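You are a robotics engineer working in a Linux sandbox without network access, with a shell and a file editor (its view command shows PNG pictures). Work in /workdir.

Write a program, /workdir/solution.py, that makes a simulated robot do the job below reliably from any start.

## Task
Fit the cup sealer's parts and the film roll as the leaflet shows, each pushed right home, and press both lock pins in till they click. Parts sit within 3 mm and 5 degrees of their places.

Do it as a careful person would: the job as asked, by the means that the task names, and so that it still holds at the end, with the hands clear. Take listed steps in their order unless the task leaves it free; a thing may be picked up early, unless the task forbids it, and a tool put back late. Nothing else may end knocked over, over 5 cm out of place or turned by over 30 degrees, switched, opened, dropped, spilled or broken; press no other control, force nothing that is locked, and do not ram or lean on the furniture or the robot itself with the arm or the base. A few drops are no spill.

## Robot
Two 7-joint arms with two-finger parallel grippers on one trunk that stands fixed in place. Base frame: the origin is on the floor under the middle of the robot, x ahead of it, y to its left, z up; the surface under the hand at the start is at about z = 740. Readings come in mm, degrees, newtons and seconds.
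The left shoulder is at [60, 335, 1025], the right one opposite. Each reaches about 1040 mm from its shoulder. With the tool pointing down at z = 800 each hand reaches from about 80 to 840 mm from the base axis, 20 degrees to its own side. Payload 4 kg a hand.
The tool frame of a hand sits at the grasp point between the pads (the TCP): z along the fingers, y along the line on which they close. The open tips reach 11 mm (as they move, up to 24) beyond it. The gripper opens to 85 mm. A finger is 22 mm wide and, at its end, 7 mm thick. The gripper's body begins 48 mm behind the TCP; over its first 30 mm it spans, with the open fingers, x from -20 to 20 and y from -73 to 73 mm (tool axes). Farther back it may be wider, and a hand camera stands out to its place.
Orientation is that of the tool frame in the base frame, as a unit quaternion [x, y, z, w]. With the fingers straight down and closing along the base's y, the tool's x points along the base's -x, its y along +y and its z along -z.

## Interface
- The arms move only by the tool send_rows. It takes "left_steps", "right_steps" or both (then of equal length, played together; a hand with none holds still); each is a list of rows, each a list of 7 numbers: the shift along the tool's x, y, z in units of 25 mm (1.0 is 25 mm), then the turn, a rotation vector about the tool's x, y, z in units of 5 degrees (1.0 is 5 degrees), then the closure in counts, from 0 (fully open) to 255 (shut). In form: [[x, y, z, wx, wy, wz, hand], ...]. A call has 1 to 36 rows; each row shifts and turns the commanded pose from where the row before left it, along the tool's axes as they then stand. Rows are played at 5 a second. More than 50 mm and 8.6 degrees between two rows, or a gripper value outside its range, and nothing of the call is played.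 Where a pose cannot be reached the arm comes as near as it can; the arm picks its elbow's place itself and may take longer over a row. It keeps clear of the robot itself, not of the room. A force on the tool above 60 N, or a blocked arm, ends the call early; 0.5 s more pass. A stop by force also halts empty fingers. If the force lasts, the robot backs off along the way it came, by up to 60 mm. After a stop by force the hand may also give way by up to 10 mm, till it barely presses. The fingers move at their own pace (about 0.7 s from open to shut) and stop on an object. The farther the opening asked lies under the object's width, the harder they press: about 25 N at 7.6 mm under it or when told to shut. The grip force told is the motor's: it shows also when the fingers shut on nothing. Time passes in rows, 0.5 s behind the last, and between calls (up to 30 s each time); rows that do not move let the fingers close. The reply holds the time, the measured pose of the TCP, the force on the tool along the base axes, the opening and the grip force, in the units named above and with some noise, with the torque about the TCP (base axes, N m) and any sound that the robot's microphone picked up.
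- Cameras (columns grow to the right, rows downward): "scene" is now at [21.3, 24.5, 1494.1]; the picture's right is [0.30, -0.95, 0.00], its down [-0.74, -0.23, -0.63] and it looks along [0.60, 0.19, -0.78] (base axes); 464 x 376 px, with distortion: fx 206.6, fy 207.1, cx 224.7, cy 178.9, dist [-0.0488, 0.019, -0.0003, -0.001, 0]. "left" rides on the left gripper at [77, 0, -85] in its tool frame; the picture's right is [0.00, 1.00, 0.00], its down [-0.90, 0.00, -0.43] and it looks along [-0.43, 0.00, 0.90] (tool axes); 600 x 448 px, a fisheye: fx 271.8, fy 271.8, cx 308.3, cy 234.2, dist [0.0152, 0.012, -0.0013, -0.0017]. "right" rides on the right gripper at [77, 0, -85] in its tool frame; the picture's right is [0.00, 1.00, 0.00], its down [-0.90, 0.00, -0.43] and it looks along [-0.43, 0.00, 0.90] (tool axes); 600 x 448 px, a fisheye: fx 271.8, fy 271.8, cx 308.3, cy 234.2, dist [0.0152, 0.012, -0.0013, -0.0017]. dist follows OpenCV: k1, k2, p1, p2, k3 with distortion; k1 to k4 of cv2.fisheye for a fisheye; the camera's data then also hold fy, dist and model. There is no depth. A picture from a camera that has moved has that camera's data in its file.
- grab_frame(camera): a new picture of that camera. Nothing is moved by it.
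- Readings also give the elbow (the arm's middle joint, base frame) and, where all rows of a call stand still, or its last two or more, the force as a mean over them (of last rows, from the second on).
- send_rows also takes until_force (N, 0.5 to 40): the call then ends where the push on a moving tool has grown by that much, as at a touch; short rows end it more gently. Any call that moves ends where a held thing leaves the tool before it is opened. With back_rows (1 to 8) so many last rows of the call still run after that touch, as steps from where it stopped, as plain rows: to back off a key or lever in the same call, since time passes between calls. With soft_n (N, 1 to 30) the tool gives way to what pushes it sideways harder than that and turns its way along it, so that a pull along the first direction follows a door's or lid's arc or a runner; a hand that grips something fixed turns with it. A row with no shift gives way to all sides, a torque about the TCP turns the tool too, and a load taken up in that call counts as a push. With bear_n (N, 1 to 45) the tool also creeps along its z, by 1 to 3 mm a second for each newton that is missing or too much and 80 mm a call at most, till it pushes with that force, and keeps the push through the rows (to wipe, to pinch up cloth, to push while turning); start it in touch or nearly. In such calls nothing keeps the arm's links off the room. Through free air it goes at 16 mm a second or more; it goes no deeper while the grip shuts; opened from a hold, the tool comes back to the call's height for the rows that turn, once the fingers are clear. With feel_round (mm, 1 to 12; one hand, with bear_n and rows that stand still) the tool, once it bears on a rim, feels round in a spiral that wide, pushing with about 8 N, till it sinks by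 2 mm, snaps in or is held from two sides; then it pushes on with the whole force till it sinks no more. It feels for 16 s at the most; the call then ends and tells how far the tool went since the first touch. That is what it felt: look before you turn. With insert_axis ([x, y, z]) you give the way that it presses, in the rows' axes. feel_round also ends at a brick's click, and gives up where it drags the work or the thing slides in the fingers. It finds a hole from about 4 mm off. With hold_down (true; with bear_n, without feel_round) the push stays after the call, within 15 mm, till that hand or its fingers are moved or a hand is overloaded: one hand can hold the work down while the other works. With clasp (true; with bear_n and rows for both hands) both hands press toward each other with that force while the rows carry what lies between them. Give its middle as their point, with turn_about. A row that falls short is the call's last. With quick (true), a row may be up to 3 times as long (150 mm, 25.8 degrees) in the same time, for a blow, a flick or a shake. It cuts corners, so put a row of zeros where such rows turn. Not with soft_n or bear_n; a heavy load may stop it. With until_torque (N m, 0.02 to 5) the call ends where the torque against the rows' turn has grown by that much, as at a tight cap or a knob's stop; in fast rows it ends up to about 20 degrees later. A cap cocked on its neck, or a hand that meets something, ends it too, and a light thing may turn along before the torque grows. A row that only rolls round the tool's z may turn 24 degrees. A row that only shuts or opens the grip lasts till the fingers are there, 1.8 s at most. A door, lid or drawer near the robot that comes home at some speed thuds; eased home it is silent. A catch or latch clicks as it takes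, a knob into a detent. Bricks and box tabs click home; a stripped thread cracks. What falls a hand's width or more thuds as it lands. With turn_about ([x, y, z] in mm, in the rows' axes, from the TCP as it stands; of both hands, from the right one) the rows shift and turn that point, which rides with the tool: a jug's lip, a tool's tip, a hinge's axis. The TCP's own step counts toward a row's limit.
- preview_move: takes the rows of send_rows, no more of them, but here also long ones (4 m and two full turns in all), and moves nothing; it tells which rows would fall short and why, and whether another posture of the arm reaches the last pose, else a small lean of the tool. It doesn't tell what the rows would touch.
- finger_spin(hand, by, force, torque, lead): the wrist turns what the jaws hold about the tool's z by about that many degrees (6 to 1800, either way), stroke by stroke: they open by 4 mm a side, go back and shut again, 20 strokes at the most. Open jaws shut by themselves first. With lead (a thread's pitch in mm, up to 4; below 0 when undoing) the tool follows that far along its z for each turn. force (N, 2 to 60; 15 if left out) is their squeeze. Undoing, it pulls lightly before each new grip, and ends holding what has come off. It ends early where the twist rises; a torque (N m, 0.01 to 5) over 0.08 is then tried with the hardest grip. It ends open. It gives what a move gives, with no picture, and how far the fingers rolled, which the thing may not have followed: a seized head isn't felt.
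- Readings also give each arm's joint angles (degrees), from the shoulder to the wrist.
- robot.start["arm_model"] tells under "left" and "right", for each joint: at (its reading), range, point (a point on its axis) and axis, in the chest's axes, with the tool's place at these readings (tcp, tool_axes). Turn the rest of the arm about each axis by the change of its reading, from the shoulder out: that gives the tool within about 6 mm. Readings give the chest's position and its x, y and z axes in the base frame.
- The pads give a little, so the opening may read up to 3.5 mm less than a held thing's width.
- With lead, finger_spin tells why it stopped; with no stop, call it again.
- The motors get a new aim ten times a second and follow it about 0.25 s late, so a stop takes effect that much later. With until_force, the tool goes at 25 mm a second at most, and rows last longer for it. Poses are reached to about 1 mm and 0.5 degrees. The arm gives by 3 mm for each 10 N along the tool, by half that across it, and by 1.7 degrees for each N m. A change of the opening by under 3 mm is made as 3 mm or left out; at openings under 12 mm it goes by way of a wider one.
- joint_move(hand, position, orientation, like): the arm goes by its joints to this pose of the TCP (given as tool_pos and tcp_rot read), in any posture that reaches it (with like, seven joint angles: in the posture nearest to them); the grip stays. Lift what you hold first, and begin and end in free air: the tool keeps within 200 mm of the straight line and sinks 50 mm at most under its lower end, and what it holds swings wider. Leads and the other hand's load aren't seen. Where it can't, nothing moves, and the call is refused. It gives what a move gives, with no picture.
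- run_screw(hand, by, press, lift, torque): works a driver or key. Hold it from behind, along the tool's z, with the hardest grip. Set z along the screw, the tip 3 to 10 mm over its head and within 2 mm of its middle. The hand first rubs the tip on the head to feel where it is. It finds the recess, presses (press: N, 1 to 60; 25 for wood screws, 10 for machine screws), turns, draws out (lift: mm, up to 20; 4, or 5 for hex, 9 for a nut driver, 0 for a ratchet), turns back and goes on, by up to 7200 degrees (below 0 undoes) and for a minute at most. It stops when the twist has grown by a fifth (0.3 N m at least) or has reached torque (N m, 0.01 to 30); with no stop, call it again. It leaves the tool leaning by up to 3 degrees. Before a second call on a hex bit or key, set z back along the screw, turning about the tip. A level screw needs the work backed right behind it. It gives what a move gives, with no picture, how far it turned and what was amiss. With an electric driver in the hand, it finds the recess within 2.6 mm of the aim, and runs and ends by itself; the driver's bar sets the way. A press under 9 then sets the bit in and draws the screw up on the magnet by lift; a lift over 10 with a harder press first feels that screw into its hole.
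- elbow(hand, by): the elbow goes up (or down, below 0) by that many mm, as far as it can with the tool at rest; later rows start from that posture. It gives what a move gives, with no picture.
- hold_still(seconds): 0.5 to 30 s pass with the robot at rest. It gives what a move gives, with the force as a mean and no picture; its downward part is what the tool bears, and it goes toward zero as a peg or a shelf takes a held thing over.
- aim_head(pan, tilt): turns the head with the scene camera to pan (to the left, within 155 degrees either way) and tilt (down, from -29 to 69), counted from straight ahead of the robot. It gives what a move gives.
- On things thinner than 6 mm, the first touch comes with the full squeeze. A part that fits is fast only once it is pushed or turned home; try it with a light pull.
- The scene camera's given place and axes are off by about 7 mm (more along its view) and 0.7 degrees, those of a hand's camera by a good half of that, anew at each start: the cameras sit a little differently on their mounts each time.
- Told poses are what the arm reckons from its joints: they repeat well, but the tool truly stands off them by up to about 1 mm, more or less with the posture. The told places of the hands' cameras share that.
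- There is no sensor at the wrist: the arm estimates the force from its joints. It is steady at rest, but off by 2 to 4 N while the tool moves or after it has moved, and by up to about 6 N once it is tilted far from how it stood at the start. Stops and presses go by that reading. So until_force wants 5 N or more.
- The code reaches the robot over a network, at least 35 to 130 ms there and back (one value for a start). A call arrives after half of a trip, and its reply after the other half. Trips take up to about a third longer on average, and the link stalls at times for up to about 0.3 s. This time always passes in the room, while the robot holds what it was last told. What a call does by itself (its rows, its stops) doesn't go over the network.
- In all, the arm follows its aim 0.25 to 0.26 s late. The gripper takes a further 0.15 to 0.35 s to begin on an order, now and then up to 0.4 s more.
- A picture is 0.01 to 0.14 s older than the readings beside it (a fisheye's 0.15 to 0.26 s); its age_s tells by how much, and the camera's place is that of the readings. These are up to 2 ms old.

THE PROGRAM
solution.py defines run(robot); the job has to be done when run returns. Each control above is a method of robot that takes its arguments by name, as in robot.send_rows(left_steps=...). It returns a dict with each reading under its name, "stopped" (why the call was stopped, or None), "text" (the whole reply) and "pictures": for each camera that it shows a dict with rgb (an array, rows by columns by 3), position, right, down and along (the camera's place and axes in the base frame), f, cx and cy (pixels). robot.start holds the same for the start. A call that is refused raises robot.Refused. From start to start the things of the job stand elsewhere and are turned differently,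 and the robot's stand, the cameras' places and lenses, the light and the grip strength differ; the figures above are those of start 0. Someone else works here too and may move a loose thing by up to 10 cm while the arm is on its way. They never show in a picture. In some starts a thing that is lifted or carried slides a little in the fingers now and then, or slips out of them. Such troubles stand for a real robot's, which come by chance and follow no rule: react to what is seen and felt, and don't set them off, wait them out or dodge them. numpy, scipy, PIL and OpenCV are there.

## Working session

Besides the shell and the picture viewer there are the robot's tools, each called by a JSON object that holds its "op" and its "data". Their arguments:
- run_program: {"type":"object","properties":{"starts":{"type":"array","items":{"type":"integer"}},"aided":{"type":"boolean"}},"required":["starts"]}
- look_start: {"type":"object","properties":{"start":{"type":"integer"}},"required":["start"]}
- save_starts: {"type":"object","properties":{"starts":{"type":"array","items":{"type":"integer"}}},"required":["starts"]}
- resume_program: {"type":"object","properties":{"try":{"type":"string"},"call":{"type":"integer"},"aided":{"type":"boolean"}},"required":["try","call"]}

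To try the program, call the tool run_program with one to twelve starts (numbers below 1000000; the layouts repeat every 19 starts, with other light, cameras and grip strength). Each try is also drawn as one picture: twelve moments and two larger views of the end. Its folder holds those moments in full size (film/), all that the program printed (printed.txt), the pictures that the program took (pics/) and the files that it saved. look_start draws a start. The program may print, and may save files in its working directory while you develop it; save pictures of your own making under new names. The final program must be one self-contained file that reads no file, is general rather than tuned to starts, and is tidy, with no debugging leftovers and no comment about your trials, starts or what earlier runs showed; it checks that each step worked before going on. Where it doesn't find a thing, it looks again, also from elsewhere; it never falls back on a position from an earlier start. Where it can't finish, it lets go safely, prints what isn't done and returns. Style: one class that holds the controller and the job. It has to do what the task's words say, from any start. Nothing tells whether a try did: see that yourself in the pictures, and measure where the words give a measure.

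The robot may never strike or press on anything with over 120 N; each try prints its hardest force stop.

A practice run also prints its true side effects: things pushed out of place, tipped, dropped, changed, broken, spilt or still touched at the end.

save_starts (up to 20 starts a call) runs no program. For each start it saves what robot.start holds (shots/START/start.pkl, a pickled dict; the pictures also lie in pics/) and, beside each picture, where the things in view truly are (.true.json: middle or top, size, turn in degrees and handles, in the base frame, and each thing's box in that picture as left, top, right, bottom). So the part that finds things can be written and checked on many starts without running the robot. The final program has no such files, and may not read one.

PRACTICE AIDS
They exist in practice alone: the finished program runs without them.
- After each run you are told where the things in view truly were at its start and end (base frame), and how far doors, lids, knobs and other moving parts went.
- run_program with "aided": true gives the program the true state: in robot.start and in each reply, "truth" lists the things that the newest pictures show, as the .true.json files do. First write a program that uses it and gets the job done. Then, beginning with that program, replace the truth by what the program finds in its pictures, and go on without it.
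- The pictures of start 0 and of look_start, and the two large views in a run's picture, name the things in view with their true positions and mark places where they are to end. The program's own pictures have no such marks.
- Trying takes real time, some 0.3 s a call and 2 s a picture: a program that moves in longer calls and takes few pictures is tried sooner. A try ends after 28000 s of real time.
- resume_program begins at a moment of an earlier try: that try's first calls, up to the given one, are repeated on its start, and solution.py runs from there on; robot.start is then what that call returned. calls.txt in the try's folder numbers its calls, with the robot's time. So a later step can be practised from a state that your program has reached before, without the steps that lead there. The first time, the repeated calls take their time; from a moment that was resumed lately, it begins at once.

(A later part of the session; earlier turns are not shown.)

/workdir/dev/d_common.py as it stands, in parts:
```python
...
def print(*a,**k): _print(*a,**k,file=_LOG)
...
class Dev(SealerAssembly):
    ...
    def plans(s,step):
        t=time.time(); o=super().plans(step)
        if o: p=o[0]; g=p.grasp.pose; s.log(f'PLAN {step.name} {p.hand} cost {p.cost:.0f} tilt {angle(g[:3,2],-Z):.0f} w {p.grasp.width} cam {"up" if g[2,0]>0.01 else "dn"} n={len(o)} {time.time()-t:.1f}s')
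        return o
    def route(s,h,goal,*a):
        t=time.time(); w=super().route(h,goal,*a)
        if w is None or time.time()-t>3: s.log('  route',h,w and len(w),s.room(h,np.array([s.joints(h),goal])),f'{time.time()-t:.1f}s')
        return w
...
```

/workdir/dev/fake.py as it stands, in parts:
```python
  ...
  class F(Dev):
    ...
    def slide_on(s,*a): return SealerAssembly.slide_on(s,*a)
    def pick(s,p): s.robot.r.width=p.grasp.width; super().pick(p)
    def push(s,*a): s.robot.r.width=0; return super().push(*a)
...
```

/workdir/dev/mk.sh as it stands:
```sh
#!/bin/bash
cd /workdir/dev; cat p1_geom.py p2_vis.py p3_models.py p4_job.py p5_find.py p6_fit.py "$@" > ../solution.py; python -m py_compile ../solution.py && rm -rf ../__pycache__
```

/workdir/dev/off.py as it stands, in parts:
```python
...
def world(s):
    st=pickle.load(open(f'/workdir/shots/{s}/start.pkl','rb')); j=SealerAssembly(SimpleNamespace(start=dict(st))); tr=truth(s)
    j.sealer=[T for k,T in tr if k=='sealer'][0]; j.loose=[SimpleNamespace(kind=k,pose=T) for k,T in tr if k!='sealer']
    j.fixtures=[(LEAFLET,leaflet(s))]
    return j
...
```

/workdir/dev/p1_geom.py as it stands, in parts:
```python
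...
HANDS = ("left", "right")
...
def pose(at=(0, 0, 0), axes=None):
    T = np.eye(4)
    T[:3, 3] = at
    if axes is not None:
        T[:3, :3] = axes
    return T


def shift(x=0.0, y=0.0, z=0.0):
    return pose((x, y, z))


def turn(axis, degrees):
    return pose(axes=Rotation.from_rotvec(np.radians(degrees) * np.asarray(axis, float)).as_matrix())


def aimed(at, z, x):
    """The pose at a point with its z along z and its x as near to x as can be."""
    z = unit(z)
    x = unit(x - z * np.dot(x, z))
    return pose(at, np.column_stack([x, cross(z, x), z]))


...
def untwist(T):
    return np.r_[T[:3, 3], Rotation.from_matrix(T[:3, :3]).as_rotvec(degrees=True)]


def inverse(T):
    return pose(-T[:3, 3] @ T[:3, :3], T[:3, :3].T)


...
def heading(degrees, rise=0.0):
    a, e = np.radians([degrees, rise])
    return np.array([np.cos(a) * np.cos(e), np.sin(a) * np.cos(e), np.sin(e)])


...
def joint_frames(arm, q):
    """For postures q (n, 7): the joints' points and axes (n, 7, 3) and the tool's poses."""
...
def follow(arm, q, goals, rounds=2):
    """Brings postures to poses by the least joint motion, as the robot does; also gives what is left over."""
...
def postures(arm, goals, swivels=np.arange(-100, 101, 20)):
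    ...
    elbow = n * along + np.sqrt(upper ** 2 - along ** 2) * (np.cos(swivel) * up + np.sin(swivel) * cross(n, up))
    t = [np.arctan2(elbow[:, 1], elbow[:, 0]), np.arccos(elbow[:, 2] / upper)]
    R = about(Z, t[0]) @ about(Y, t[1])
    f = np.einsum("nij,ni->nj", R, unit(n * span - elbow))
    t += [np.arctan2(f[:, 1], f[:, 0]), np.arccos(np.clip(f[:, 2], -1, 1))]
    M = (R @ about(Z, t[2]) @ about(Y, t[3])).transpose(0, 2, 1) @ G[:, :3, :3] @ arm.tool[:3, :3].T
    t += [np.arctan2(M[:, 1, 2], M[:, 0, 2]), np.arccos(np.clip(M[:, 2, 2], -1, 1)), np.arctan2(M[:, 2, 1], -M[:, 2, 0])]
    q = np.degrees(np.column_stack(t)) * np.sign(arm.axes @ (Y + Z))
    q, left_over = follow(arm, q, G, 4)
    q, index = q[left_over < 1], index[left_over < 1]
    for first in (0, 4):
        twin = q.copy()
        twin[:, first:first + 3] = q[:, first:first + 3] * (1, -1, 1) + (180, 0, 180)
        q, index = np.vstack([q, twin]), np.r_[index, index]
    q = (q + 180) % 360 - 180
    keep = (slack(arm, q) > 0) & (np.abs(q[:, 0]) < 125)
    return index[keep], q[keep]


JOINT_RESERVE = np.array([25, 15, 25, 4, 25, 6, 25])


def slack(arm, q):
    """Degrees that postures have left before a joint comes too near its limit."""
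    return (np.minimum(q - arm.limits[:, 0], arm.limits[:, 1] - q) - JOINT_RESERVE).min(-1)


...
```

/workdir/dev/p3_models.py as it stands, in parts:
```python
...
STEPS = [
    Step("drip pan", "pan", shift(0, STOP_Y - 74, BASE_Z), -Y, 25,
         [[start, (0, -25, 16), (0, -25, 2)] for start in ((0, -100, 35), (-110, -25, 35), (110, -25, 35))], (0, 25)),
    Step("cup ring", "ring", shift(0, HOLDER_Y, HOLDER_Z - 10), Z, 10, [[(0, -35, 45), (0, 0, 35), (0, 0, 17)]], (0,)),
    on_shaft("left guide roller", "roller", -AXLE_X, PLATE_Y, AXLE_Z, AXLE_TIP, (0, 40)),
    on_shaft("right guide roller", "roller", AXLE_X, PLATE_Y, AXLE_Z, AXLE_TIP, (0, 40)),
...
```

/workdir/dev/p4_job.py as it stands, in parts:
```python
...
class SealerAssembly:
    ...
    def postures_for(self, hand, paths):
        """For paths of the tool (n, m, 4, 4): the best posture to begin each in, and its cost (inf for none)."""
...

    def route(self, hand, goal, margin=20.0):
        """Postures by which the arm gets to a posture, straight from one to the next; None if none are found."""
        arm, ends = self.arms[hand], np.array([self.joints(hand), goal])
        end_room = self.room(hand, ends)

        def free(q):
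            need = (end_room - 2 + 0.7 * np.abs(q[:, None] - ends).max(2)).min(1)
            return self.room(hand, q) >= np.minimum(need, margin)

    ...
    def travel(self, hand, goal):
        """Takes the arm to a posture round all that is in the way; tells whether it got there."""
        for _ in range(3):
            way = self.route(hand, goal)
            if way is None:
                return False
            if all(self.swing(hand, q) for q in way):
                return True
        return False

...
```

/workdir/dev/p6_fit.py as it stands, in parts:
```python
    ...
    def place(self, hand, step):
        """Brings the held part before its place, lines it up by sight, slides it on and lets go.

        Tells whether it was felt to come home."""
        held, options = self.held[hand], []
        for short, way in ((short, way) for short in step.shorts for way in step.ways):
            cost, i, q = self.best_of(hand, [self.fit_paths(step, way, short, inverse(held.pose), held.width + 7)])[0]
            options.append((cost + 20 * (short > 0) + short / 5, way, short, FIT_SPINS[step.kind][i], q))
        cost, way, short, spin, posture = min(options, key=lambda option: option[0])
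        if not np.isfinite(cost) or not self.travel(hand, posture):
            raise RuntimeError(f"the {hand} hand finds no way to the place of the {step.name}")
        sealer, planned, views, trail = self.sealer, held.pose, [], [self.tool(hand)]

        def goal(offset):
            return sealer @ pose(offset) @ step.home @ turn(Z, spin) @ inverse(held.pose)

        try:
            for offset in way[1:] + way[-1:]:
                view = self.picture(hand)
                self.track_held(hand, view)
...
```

```bash
cd /workdir/dev; export OMP_NUM_THREADS=1 OPENBLAS_NUM_THREADS=1; cat > /tmp/q.py <<'E'
import sys; sys.path.insert(0,'/workdir/dev')
from off import *
j=world(9)
for h,sd in zip(HANDS,(1,-1)):
    q,c=j.postures_for(h,np.array([aimed((330,sd*560,1215),-Z,heading(a)) for a in range(0,360,45)])[:,None]); j.parked[h]=j.now[h+'_joint angles']=q[c.argmin()]
for p in j.plans(STEPS[4]):
    T=joint_frames(j.arms[p.hand],p.posture)[2][0]; print(p.cost,p.spin,p.posture,untwist(inverse(T)@shift(z=100)@p.thing.pose@turn(Z,p.spin)@p.grasp.pose))
E
python /tmp/q.py; sed -n '/def swing/,/def reach_any/p' p4_job.py
```

```text
47.805735559561995 180 [-53.1  55.  -24.4  64.6 -14.6  92.5 130.5] [-0. -0. -0. -0.  0. -0.]
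64.75639192000945 180 [-53.9  64.7 -22.2  55.5 -22.7 104.3 132.9] [-0. -0. -0. -0.  0. -0.]
67.82236074537086 180 [-61.1  67.9 -44.   64.7  -8.4  93.  122.8] [-0. -0. -0. -0.  0. -0.]
72.55162347883015 180 [-42.1  52.4   0.1  65.3 -29.6  97.1 -38.2] [ 0.  0. -0.  0. -0. -0.]
77.46407258514259 240 [-61.2  37.    0.3 121.3 -73.3  64.4 -24.1] [ 0. -0.  0. -0. -0.  0.]
81.4432674496555 240 [-43.   22.4   0.3 113.9 -43.3  45.5 108.8] [ 0. -0. -0. -0. -0. -0.]
83.95356104854577 180 [-37.4  42.9   0.1  74.7 -22.2  83.8 -41.9] [ 0.  0. -0.  0. -0. -0.]
84.79741579964929 180 [-60.1  76.7 -41.1  57.2 -16.9 102.9 125.8] [-0. -0. -0. -0.  0. -0.]
102.78874409116722 240 [-54.8  39.4   0.3 121.9 -80.5  61.6 -21.4] [ 0. -0.  0. -0. -0.  0.]
    def swing(self, hand, goal):
        start = self.joints(hand)
        for q in np.linspace(start, goal, int(np.abs(goal - start).max() / 60) + 2)[1:]:
            T = joint_frames(self.arms[hand], q)[2][0]
            try:
                self.call("joint_move", hand=hand, position=T[:3, 3].tolist(), like=q.tolist(),
                          orientation=Rotation.from_matrix(T[:3, :3]).as_quat().tolist())
            except self.robot.Refused:
                return False
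            if self.now["stopped"] or np.abs(self.joints(hand) - q).max() > 15:
                return False
        return True

    def reach_any(self, hand, goals, costs=0.0):
```

```bash
cd /workdir/dev; export OMP_NUM_THREADS=1 OPENBLAS_NUM_THREADS=1; sed -i 's/    def pick(s,p): s.robot.r.width=p.grasp.width; super().pick(p)/    def pick(s,p):\n        s.robot.r.width=p.grasp.width; e=untwist(inverse(joint_frames(s.arms[p.hand],p.posture)[2][0])@shift(z=100)@p.thing.pose@turn(Z,p.spin)@p.grasp.pose)\n        if np.abs(e).max()>1: print("ERR",e,p.posture)\n        super().pick(p)/' fake.py; timeout 500 python fake.py 9 2>&1 | tail -8 | cut -c1-200
```

```text
[176 342s] PLAN inner reel disc left cost 41 tilt 45 w 4 cam up n=9 1.3s
ERR [-13.1  14.6 -13.   -0.    0.   -0. ] [ 85.9 -44.9 118.  117.5 -11.7  27.3  88.6]
inner reel disc: the inner disc stands otherwise than planned for
[181 348s] PLAN inner reel disc left cost 41 tilt 45 w 4 cam up n=9 1.2s
ERR [-13.1  14.6 -13.   -0.    0.   -0. ] [ 85.9 -44.9 118.  117.5 -11.7  27.3  88.6]
inner reel disc: the inner disc stands otherwise than planned for
[186 353s] FAILED inner reel disc
clock 358.42348785577786 calls 188 pics 44
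```

```bash
cd /workdir/dev; export OMP_NUM_THREADS=1 OPENBLAS_NUM_THREADS=1; python - <<'E'
s=open('p1_geom.py').read()
old=s[s.index("    q, left_over = follow(arm, q, G, 4)"):s.index("JOINT_RESERVE = ")]
new='''    for first in (0, 4):
        twin = q.copy()
        twin[:, first:first + 3] = q[:, first:first + 3] * (1, -1, 1) + (180, 0, 180)
        q, index = np.vstack([q, twin]), np.r_[index, index]
    q = (q + 180) % 360 - 180
    keep = (slack(arm, q) > -5) & (np.abs(q[:, 0]) < 125)
    q, left_over = follow(arm, q[keep], np.asarray(goals)[index[keep]], 4)
    good = (left_over < 1) & (slack(arm, q) > 0)
    return index[keep][good], q[good]


'''
s=s.replace(old,new); open('p1_geom.py','w').write(s)
E
(timeout 550 python fake.py 9 0 > /tmp/o1 2>&1 & timeout 550 python fake.py 11 6 > /tmp/o2 2>&1; wait); cat /tmp/o1 /tmp/o2 | grep -v "pushed\|PLAN\|surveyed" | cut -c1-160; ./mk.sh d_common.py
```

```text
layout 9
[203 399s]   PUSH film roll 25.0
clock 604.9762833507359 calls 324 pics 84
layout 0
[44 96s]   route left None [40.  19.1] 2.3s
drip pan: the left hand finds no way to the place of the drip pan
[44 96s]   route left None [40.  19.1] 2.4s
drip pan: the left hand finds no way to the place of the drip pan
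[44 96s]   route left None [40.  19.1] 2.1s
drip pan: the left hand finds no way to the place of the drip pan
[44 96s]   route left None [40.  19.1] 3.3s
drip pan: the left hand finds no way to the place of the drip pan
[44 96s]   route left None [40.  19.1] 2.1s
drip pan: the left hand finds no way to the place of the drip pan
[44 96s]   route left None [40.  19.1] 2.1s
drip pan: the left hand finds no way to the place of the drip pan
[44 96s] FAILED drip pan
clock 104.6358632010351 calls 47 pics 12
layout 11
[200 399s]   PUSH film roll 25.0
clock 614.6392801536584 calls 323 pics 84
layout 6
[197 377s]   PUSH film roll 25.0
clock 589.1255380562839 calls 317 pics 84
```

```bash
cd /workdir/dev; export OMP_NUM_THREADS=1 OPENBLAS_NUM_THREADS=1; python - <<'E'
s=open('p3_models.py').read()
s=s.replace("((0, -100, 35), (-110, -25, 35), (110, -25, 35))","((0, -140, 35), (-135, -25, 35), (135, -25, 35))"); open('p3_models.py','w').write(s)
s=open('p4_job.py').read()
s=s.replace("def route(self, hand, goal, margin=20.0):","def route(self, hand, goal, margin):")
s=s.replace('''            way = self.route(hand, goal)
''','''            way = self.route(hand, goal, 20) or self.route(hand, goal, 10)
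'''); open('p4_job.py','w').write(s)
s=open('p6_fit.py').read()
s=s.replace('''        cost, way, short, spin, posture = min(options, key=lambda option: option[0])
        if not np.isfinite(cost) or not self.travel(hand, posture):
            raise RuntimeError(f"the {hand} hand finds no way to the place of the {step.name}")
''','''        for cost, way, short, spin, posture in sorted(options, key=lambda option: option[0]):
            if np.isfinite(cost) and self.travel(hand, posture):
                break
        else:
            raise RuntimeError(f"the {hand} hand finds no way to the place of the {step.name}")
'''); open('p6_fit.py','w').write(s)
E
(timeout 550 python fake.py 0 > /tmp/o1 2>&1 & timeout 550 python fake.py 9 > /tmp/o2 2>&1; wait); cat /tmp/o1 /tmp/o2 | grep -v "pushed\|surveyed" | cut -c1-160 | head -24; ./mk.sh d_common.py
```

```text
layout 0
[29 71s] PLAN drip pan left cost 70 tilt 35 w 40 cam dn n=5 0.6s
[44 96s]   route left 6 [40.  17.1] 3.2s
[63 133s] PLAN cup ring left cost 54 tilt 0 w 6.4 cam dn n=7 1.7s
[92 176s] PLAN left guide roller left cost 62 tilt 40 w 17.7 cam up n=8 1.9s
[121 228s] PLAN right guide roller left cost 57 tilt 40 w 17.7 cam up n=3 1.2s
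[149 281s] PLAN inner reel disc left cost 35 tilt 45 w 4 cam dn n=6 1.1s
film roll: no hand finds a way to pick it and fit it
film roll: no hand finds a way to pick it and fit it
film roll: no hand finds a way to pick it and fit it
film roll: no hand finds a way to pick it and fit it
film roll: no hand finds a way to pick it and fit it
film roll: no hand finds a way to pick it and fit it
[175 331s] FAILED film roll
clock 334.54731578959087 calls 176 pics 45
layout 9
[33 86s] PLAN drip pan right cost 134 tilt 50 w 3 cam up n=12 1.6s
[65 144s] PLAN cup ring right cost 70 tilt 0 w 6.4 cam dn n=12 2.0s
[92 185s] PLAN left guide roller right cost 56 tilt 20 w 17.7 cam up n=24 2.8s
[116 228s] PLAN right guide roller right cost 53 tilt 30 w 17.7 cam dn n=5 1.9s
[142 277s] PLAN inner reel disc left cost 50 tilt 45 w 4 cam up n=9 1.3s
[173 339s] PLAN film roll right cost 104 tilt 35 w 13.2 cam dn n=10 3.1s
[202 399s]   PUSH film roll 25.0
[211 412s] PLAN outer reel disc left cost 69 tilt 30 w 26 cam up n=8 1.7s
```

{"op": "run_program", "data": {"starts": [1,2,3,5,6,8,9,11], "aided": true}}

```text
start 1: the program ran to its end; ended at 1103 s after 574 calls; force stops 0; side effects: none; picture: runs/010_start1/film.png
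truly, at the start (base frame, mm): cup sealer middle [477.0, -2.0, 938.0], turned -94.0 degrees; drip pan middle [348.0, -243.0, 755.0], turned -90.0 degrees; cup ring middle [344.0, -379.0, 757.0], turned -79.0 degrees; guide roller middle [516.0, -220.0, 813.0], turned -90.0 degrees; guide roller middle [516.0, -285.0, 813.0], turned -90.0 degrees; inner reel disc middle [485.0, 384.0, 783.0], turned -89.0 degrees; sealing film roll middle [402.0, 263.0, 811.0], turned -89.0 degrees; outer reel disc middle [297.0, 408.0, 767.0], turned 118.0 degrees; take-up spool middle [641.0, -315.0, 816.0], turned 75.0 degrees; lock pin middle [328.0, 276.0, 768.0], turned 172.0 degrees; lock pin middle [260.0, 257.0, 754.0], turned 97.0 degrees; right sealer tray middle [416.0, -305.0, 758.0], turned -90.0 degrees
truly, at the end (base frame, mm): cup sealer middle [485.0, -14.0, 938.0], turned -89.0 degrees; drip pan middle [394.0, -11.0, 769.0], turned -88.0 degrees; cup ring middle [413.0, -14.0, 879.0], turned 63.0 degrees; guide roller middle [541.0, 70.0, 895.0], turned 91.0 degrees; guide roller middle [438.0, -97.0, 765.0], turned 85.0 degrees; inner reel disc middle [485.0, 384.0, 783.0], turned -89.0 degrees; sealing film roll middle [402.0, 263.0, 811.0], turned -89.0 degrees; outer reel disc middle [297.0, 408.0, 767.0], turned 118.0 degrees; take-up spool middle [641.0, -315.0, 816.0], turned 75.0 degrees; lock pin middle [328.0, 276.0, 768.0], turned 172.0 degrees; lock pin middle [260.0, 257.0, 754.0], turned 97.0 degrees
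right guide roller: the right guide roller does not go right home
right guide roller: the right guide roller does not go right home
right guide roller: the right guide roller does not go right home
right guide roller: the right guide roller does not go right home
right guide roller: the right guide roller does not go right home
right guide roller: the right guide roller does not go right home
[572 1097s] FAILED right guide roller

start 2: the program ran to its end; ended at 1158 s after 674 calls; force stops 0; side effects: none; picture: runs/010_start2/film.png
truly, at the start (base frame, mm): cup sealer middle [582.0, 89.0, 938.0], turned -90.0 degrees; drip pan middle [448.0, -143.0, 755.0], turned -90.0 degrees; cup ring middle [511.0, -263.0, 757.0], turned -90.0 degrees; guide roller middle [616.0, -120.0, 813.0], turned -90.0 degrees; guide roller middle [616.0, -185.0, 813.0], turned -90.0 degrees; inner reel disc middle [601.0, 480.0, 783.0], turned -90.0 degrees; sealing film roll middle [516.0, 360.0, 811.0], turned -90.0 degrees; outer reel disc middle [431.0, 480.0, 767.0], turned -90.0 degrees; take-up spool middle [621.0, -275.0, 822.0], turned -90.0 degrees; lock pin middle [349.0, 391.0, 762.0], turned 16.0 degrees; lock pin middle [397.0, 372.0, 768.0], turned 14.0 degrees; left sealer tray middle [516.0, 425.0, 751.0], turned -90.0 degrees
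truly, at the end (base frame, mm): cup sealer middle [582.0, 89.0, 938.0], turned -90.0 degrees; drip pan middle [493.0, 89.0, 765.0], turned -90.0 degrees; cup ring middle [511.0, 89.0, 879.0], turned -46.0 degrees; guide roller middle [639.0, 171.0, 895.0], turned 90.0 degrees; guide roller middle [639.0, 7.0, 895.0], turned 90.0 degrees; inner reel disc middle [664.0, 207.0, 979.0], turned 90.0 degrees; sealing film roll middle [529.0, 247.0, 787.0], turned 100.0 degrees; outer reel disc middle [431.0, 480.0, 767.0], turned -90.0 degrees; take-up spool middle [621.0, -275.0, 822.0], turned -90.0 degrees; lock pin middle [349.0, 391.0, 762.0], turned 16.0 degrees; lock pin middle [397.0, 372.0, 768.0], turned 14.0 degrees
film roll: the roll has slid in the fingers
film roll: the film roll does not go right home
film roll: the film roll does not go right home
film roll: the film roll does not go right home
film roll: the film roll does not go right home
film roll: the film roll does not go right home
[672 1152s] FAILED film roll

start 3: the program ran to its end; ended at 426 s after 154 calls; force stops 0; side effects: none; picture: runs/010_start3/film.png
truly, at the start (base frame, mm): cup sealer middle [533.0, 66.0, 938.0], turned -89.0 degrees; drip pan middle [398.0, -193.0, 755.0], turned -90.0 degrees; cup ring middle [461.0, -313.0, 757.0], turned -90.0 degrees; guide roller middle [566.0, -170.0, 813.0], turned -90.0 degrees; guide roller middle [566.0, -235.0, 813.0], turned -90.0 degrees; inner reel disc middle [551.0, 430.0, 783.0], turned -90.0 degrees; sealing film roll middle [466.0, 310.0, 811.0], turned -90.0 degrees; outer reel disc middle [403.0, 459.0, 767.0], turned 169.0 degrees; take-up spool middle [571.0, -325.0, 822.0], turned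 -90.0 degrees; lock pin middle [277.0, 327.0, 762.0], turned 137.0 degrees; lock pin middle [358.0, 155.0, 762.0], turned -111.0 degrees
truly, at the end (base frame, mm): cup sealer middle [533.0, 66.0, 938.0], turned -89.0 degrees; drip pan middle [443.0, 65.0, 765.0], turned -89.0 degrees; cup ring middle [461.0, -313.0, 757.0], turned -90.0 degrees; guide roller middle [566.0, -170.0, 813.0], turned -90.0 degrees; guide roller middle [566.0, -235.0, 813.0], turned -90.0 degrees; inner reel disc middle [551.0, 430.0, 783.0], turned -90.0 degrees; sealing film roll middle [466.0, 310.0, 811.0], turned -90.0 degrees; outer reel disc middle [403.0, 459.0, 767.0], turned 169.0 degrees; take-up spool middle [571.0, -325.0, 822.0], turned -90.0 degrees; lock pin middle [277.0, 327.0, 762.0], turned 137.0 degrees; lock pin middle [358.0, 155.0, 762.0], turned -111.0 degrees
drip pan: no hand finds a way to push the drip pan
drip pan: no hand finds a way to push the drip pan
drip pan: no hand finds a way to push the drip pan
drip pan: no hand finds a way to push the drip pan
drip pan: no hand finds a way to push the drip pan
drip pan: no hand finds a way to push the drip pan
[151 417s] FAILED drip pan

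start 5: the program ran to its end; ended at 458 s after 188 calls; force stops 0; side effects: cs ring is still touched; picture: runs/010_start5/film.png
truly, at the start (base frame, mm): cup sealer middle [478.0, 54.0, 938.0], turned -88.0 degrees; drip pan middle [348.0, -193.0, 755.0], turned -90.0 degrees; cup ring middle [411.0, -313.0, 757.0], turned -90.0 degrees; guide roller middle [516.0, -170.0, 813.0], turned -90.0 degrees; guide roller middle [516.0, -235.0, 813.0], turned -90.0 degrees; inner reel disc middle [501.0, 430.0, 783.0], turned -90.0 degrees; sealing film roll middle [416.0, 310.0, 811.0], turned -90.0 degrees; outer reel disc middle [331.0, 430.0, 767.0], turned -90.0 degrees; take-up spool middle [618.0, -253.0, 816.0], turned -26.0 degrees; lock pin middle [351.0, 236.0, 762.0], turned 118.0 degrees; lock pin middle [254.0, 220.0, 762.0], turned 154.0 degrees
truly, at the end (base frame, mm): cup sealer middle [478.0, 54.0, 938.0], turned -88.0 degrees; drip pan middle [388.0, 47.0, 769.0], turned -89.0 degrees; cup ring middle [363.0, 593.0, 1185.0], turned 2.0 degrees; guide roller middle [516.0, -170.0, 813.0], turned -90.0 degrees; guide roller middle [516.0, -235.0, 813.0], turned -90.0 degrees; inner reel disc middle [501.0, 430.0, 783.0], turned -90.0 degrees; sealing film roll middle [416.0, 310.0, 811.0], turned -90.0 degrees; outer reel disc middle [331.0, 430.0, 767.0], turned -90.0 degrees; take-up spool middle [618.0, -253.0, 816.0], turned -26.0 degrees; lock pin middle [351.0, 236.0, 762.0], turned 118.0 degrees; lock pin middle [254.0, 220.0, 762.0], turned 154.0 degrees
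drip pan: the left hand met something on its way
cup ring: the left hand finds no way to the place of the cup ring
cup ring: the left hand finds no way to the place of the cup ring
cup ring: the left hand finds no way to the place of the cup ring
cup ring: the left hand finds no way to the place of the cup ring
cup ring: the left hand finds no way to the place of the cup ring
cup ring: the left hand finds no way to the place of the cup ring
[185 449s] FAILED cup ring

start 6: the program ran to its end; ended at 461 s after 180 calls; force stops 0; side effects: none; picture: runs/010_start6/film.png
truly, at the start (base frame, mm): cup sealer middle [682.0, 108.0, 938.0], turned -89.0 degrees; drip pan middle [498.0, -143.0, 755.0], turned -90.0 degrees; cup ring middle [561.0, -263.0, 757.0], turned -90.0 degrees; guide roller middle [666.0, -120.0, 813.0], turned -90.0 degrees; guide roller middle [666.0, -185.0, 813.0], turned -90.0 degrees; inner reel disc middle [642.0, 484.0, 783.0], turned -88.0 degrees; sealing film roll middle [561.0, 361.0, 811.0], turned -88.0 degrees; outer reel disc middle [440.0, 515.0, 767.0], turned -117.0 degrees; take-up spool middle [614.0, -390.0, 816.0], turned -172.0 degrees; lock pin middle [485.0, 352.0, 768.0], turned 18.0 degrees; lock pin middle [416.0, 313.0, 768.0], turned -55.0 degrees; right sealer tray middle [566.0, -205.0, 758.0], turned -90.0 degrees
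truly, at the end (base frame, mm): cup sealer middle [682.0, 108.0, 938.0], turned -89.0 degrees; drip pan middle [593.0, 106.0, 765.0], turned -89.0 degrees; cup ring middle [561.0, -263.0, 757.0], turned -90.0 degrees; guide roller middle [666.0, -120.0, 813.0], turned -90.0 degrees; guide roller middle [666.0, -185.0, 813.0], turned -90.0 degrees; inner reel disc middle [642.0, 484.0, 783.0], turned -88.0 degrees; sealing film roll middle [561.0, 361.0, 811.0], turned -88.0 degrees; outer reel disc middle [440.0, 515.0, 767.0], turned -117.0 degrees; take-up spool middle [614.0, -390.0, 816.0], turned -172.0 degrees; lock pin middle [485.0, 352.0, 768.0], turned 18.0 degrees; lock pin middle [416.0, 313.0, 768.0], turned -55.0 degrees; sponge middle [50.0, -718.0, 911.0]
truly, parts that move: dish soap pump slides from 0 (shut) to 15 (open) mm: -0 at the start, -0 to -0 on the way, -0 at the end
drip pan: the pan is no longer where it was seen
drip pan: no hand finds a way to push the drip pan
drip pan: no hand finds a way to push the drip pan
drip pan: no hand finds a way to push the drip pan
drip pan: no hand finds a way to push the drip pan
drip pan: no hand finds a way to push the drip pan
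[178 454s] FAILED drip pan

start 8: the program ran to its end; ended at 297 s after 85 calls; force stops 0; side effects: none; picture: runs/010_start8/film.png
truly, at the start (base frame, mm): cup sealer middle [474.0, -4.0, 938.0], turned -91.0 degrees; drip pan middle [354.0, -245.0, 755.0], turned 93.0 degrees; cup ring middle [400.0, -379.0, 757.0], turned 87.0 degrees; guide roller middle [516.0, -220.0, 813.0], turned -90.0 degrees; guide roller middle [516.0, -285.0, 813.0], turned -90.0 degrees; inner reel disc middle [501.0, 380.0, 783.0], turned -90.0 degrees; sealing film roll middle [416.0, 260.0, 811.0], turned -90.0 degrees; outer reel disc middle [319.0, 416.0, 767.0], turned 83.0 degrees; take-up spool middle [521.0, -375.0, 822.0], turned -90.0 degrees; lock pin middle [273.0, 305.0, 768.0], turned -30.0 degrees; lock pin middle [280.0, 35.0, 762.0], turned -175.0 degrees; right sealer tray middle [416.0, -305.0, 758.0], turned -90.0 degrees
truly, at the end (base frame, mm): cup sealer middle [474.0, -4.0, 938.0], turned -91.0 degrees; drip pan middle [354.0, -245.0, 755.0], turned 93.0 degrees; cup ring middle [400.0, -379.0, 757.0], turned 87.0 degrees; guide roller middle [516.0, -220.0, 813.0], turned -90.0 degrees; guide roller middle [516.0, -285.0, 813.0], turned -90.0 degrees; inner reel disc middle [501.0, 380.0, 783.0], turned -90.0 degrees; sealing film roll middle [416.0, 260.0, 811.0], turned -90.0 degrees; outer reel disc middle [319.0, 416.0, 767.0], turned 83.0 degrees; take-up spool middle [521.0, -375.0, 822.0], turned -90.0 degrees; lock pin middle [273.0, 305.0, 768.0], turned -30.0 degrees; lock pin middle [280.0, 35.0, 762.0], turned -175.0 degrees
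drip pan: no hand finds a way to pick it and fit it
drip pan: no hand finds a way to pick it and fit it
drip pan: no hand finds a way to pick it and fit it
drip pan: no hand finds a way to pick it and fit it
drip pan: no hand finds a way to pick it and fit it
drip pan: no hand finds a way to pick it and fit it
[85 297s] FAILED drip pan

start 9: the program ran to its end; ended at 628 s after 301 calls; force stops 0; side effects: none; picture: runs/010_start9/film.png
truly, at the start (base frame, mm): cup sealer middle [547.0, 100.0, 938.0], turned -10.0 degrees; drip pan middle [348.0, -143.0, 755.0], turned -90.0 degrees; cup ring middle [411.0, -263.0, 757.0], turned -90.0 degrees; guide roller middle [516.0, -120.0, 813.0], turned -90.0 degrees; guide roller middle [516.0, -185.0, 813.0], turned -90.0 degrees; inner reel disc middle [496.0, 480.0, 783.0], turned -94.0 degrees; sealing film roll middle [403.0, 366.0, 811.0], turned -94.0 degrees; outer reel disc middle [327.0, 492.0, 767.0], turned -94.0 degrees; take-up spool middle [521.0, -275.0, 822.0], turned -90.0 degrees; lock pin middle [278.0, 406.0, 768.0], turned 31.0 degrees; lock pin middle [307.0, 142.0, 762.0], turned -172.0 degrees; right sealer tray middle [416.0, -205.0, 758.0], turned -90.0 degrees
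truly, at the end (base frame, mm): cup sealer middle [547.0, 100.0, 938.0], turned -10.0 degrees; drip pan middle [532.0, 12.0, 765.0], turned -10.0 degrees; cup ring middle [411.0, -263.0, 757.0], turned -90.0 degrees; guide roller middle [516.0, -120.0, 813.0], turned -90.0 degrees; guide roller middle [516.0, -185.0, 813.0], turned -90.0 degrees; inner reel disc middle [496.0, 480.0, 783.0], turned -94.0 degrees; sealing film roll middle [403.0, 366.0, 811.0], turned -94.0 degrees; outer reel disc middle [327.0, 492.0, 767.0], turned -94.0 degrees; take-up spool middle [521.0, -275.0, 822.0], turned -90.0 degrees; lock pin middle [278.0, 406.0, 768.0], turned 31.0 degrees; lock pin middle [307.0, 142.0, 762.0], turned -172.0 degrees
cup ring: the fingers did not close on the ring as they should
cup ring: the fingers did not close on the ring as they should
cup ring: the fingers did not close on the ring as they should
cup ring: the fingers did not close on the ring as they should
cup ring: the fingers did not close on the ring as they should
cup ring: the fingers did not close on the ring as they should
[298 621s] FAILED cup ring

start 11: the program ran to its end; ended at 420 s after 153 calls; force stops 0; side effects: none; picture: runs/010_start11/film.png
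truly, at the start (base frame, mm): cup sealer middle [475.0, 101.0, 938.0], turned 1.0 degrees; drip pan middle [398.0, -143.0, 755.0], turned -90.0 degrees; cup ring middle [461.0, -263.0, 757.0], turned -90.0 degrees; guide roller middle [566.0, -120.0, 813.0], turned -90.0 degrees; guide roller middle [566.0, -185.0, 813.0], turned -90.0 degrees; inner reel disc middle [551.0, 480.0, 783.0], turned -90.0 degrees; sealing film roll middle [466.0, 360.0, 811.0], turned -90.0 degrees; outer reel disc middle [351.0, 519.0, 767.0], turned -60.0 degrees; take-up spool middle [768.0, -271.0, 816.0], turned 104.0 degrees; lock pin middle [395.0, 358.0, 768.0], turned -87.0 degrees; lock pin middle [294.0, 282.0, 762.0], turned -97.0 degrees
truly, at the end (base frame, mm): cup sealer middle [475.0, 101.0, 938.0], turned 1.0 degrees; drip pan middle [476.0, 11.0, 765.0], turned 1.0 degrees; cup ring middle [461.0, -263.0, 757.0], turned -90.0 degrees; guide roller middle [566.0, -120.0, 813.0], turned -90.0 degrees; guide roller middle [566.0, -185.0, 813.0], turned -90.0 degrees; inner reel disc middle [551.0, 480.0, 783.0], turned -90.0 degrees; sealing film roll middle [466.0, 360.0, 811.0], turned -90.0 degrees; outer reel disc middle [351.0, 519.0, 767.0], turned -60.0 degrees; take-up spool middle [768.0, -271.0, 816.0], turned 104.0 degrees; lock pin middle [395.0, 358.0, 768.0], turned -87.0 degrees; lock pin middle [294.0, 282.0, 762.0], turned -97.0 degrees
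drip pan: no hand finds a way to push the drip pan
drip pan: no hand finds a way to push the drip pan
drip pan: no hand finds a way to push the drip pan
drip pan: no hand finds a way to push the drip pan
drip pan: no hand finds a way to push the drip pan
drip pan: no hand finds a way to push the drip pan
[151 414s] FAILED drip pan
```

```bash
cd /workdir/runs; grep -h "SAVED" 010_start2/log.txt | tail -2
```

```text
[318 640s] SAVED 4 real 1671s robot 654s
[402 764s] SAVED 5 real 1854s robot 827s
```

```bash
cd /workdir; ls dev runs | head -80; wc -l dev/p*.py
```

```text
dev:
S1.pkl
ba.py
ba1.pkl
base.py
d1.py
d2.py
d_common.py
diag.py
diag2.py
dv.py
e1.py
e2.py
e3.py
fake.py
feas.py
kin0.py
log.txt
m1.py
m2.py
m3.py
m4.py
m5.py
mk.sh
mont.py
off.py
p1_geom.py
p2_vis.py
p3_models.py
p4_job.py
p4_old.py
p5_find.py
p6_fit.py
rect.py
t_det.py
tri.py

runs:
002_start1
003_start1
004_start1
005_start1
006_start5
007_start5
008_start2
008_start5
009_start0
009_start1
009_start10
009_start11
009_start2
009_start3
009_start4
009_start5
009_start6
009_start7
009_start8
009_start9
010_start1
010_start11
010_start2
010_start3
010_start5
010_start6
010_start8
010_start9
  291 dev/p1_geom.py
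  304 dev/p2_vis.py
  152 dev/p3_models.py
  270 dev/p4_job.py
  457 dev/p4_old.py
  122 dev/p5_find.py
  285 dev/p6_fit.py
 1881 total
```

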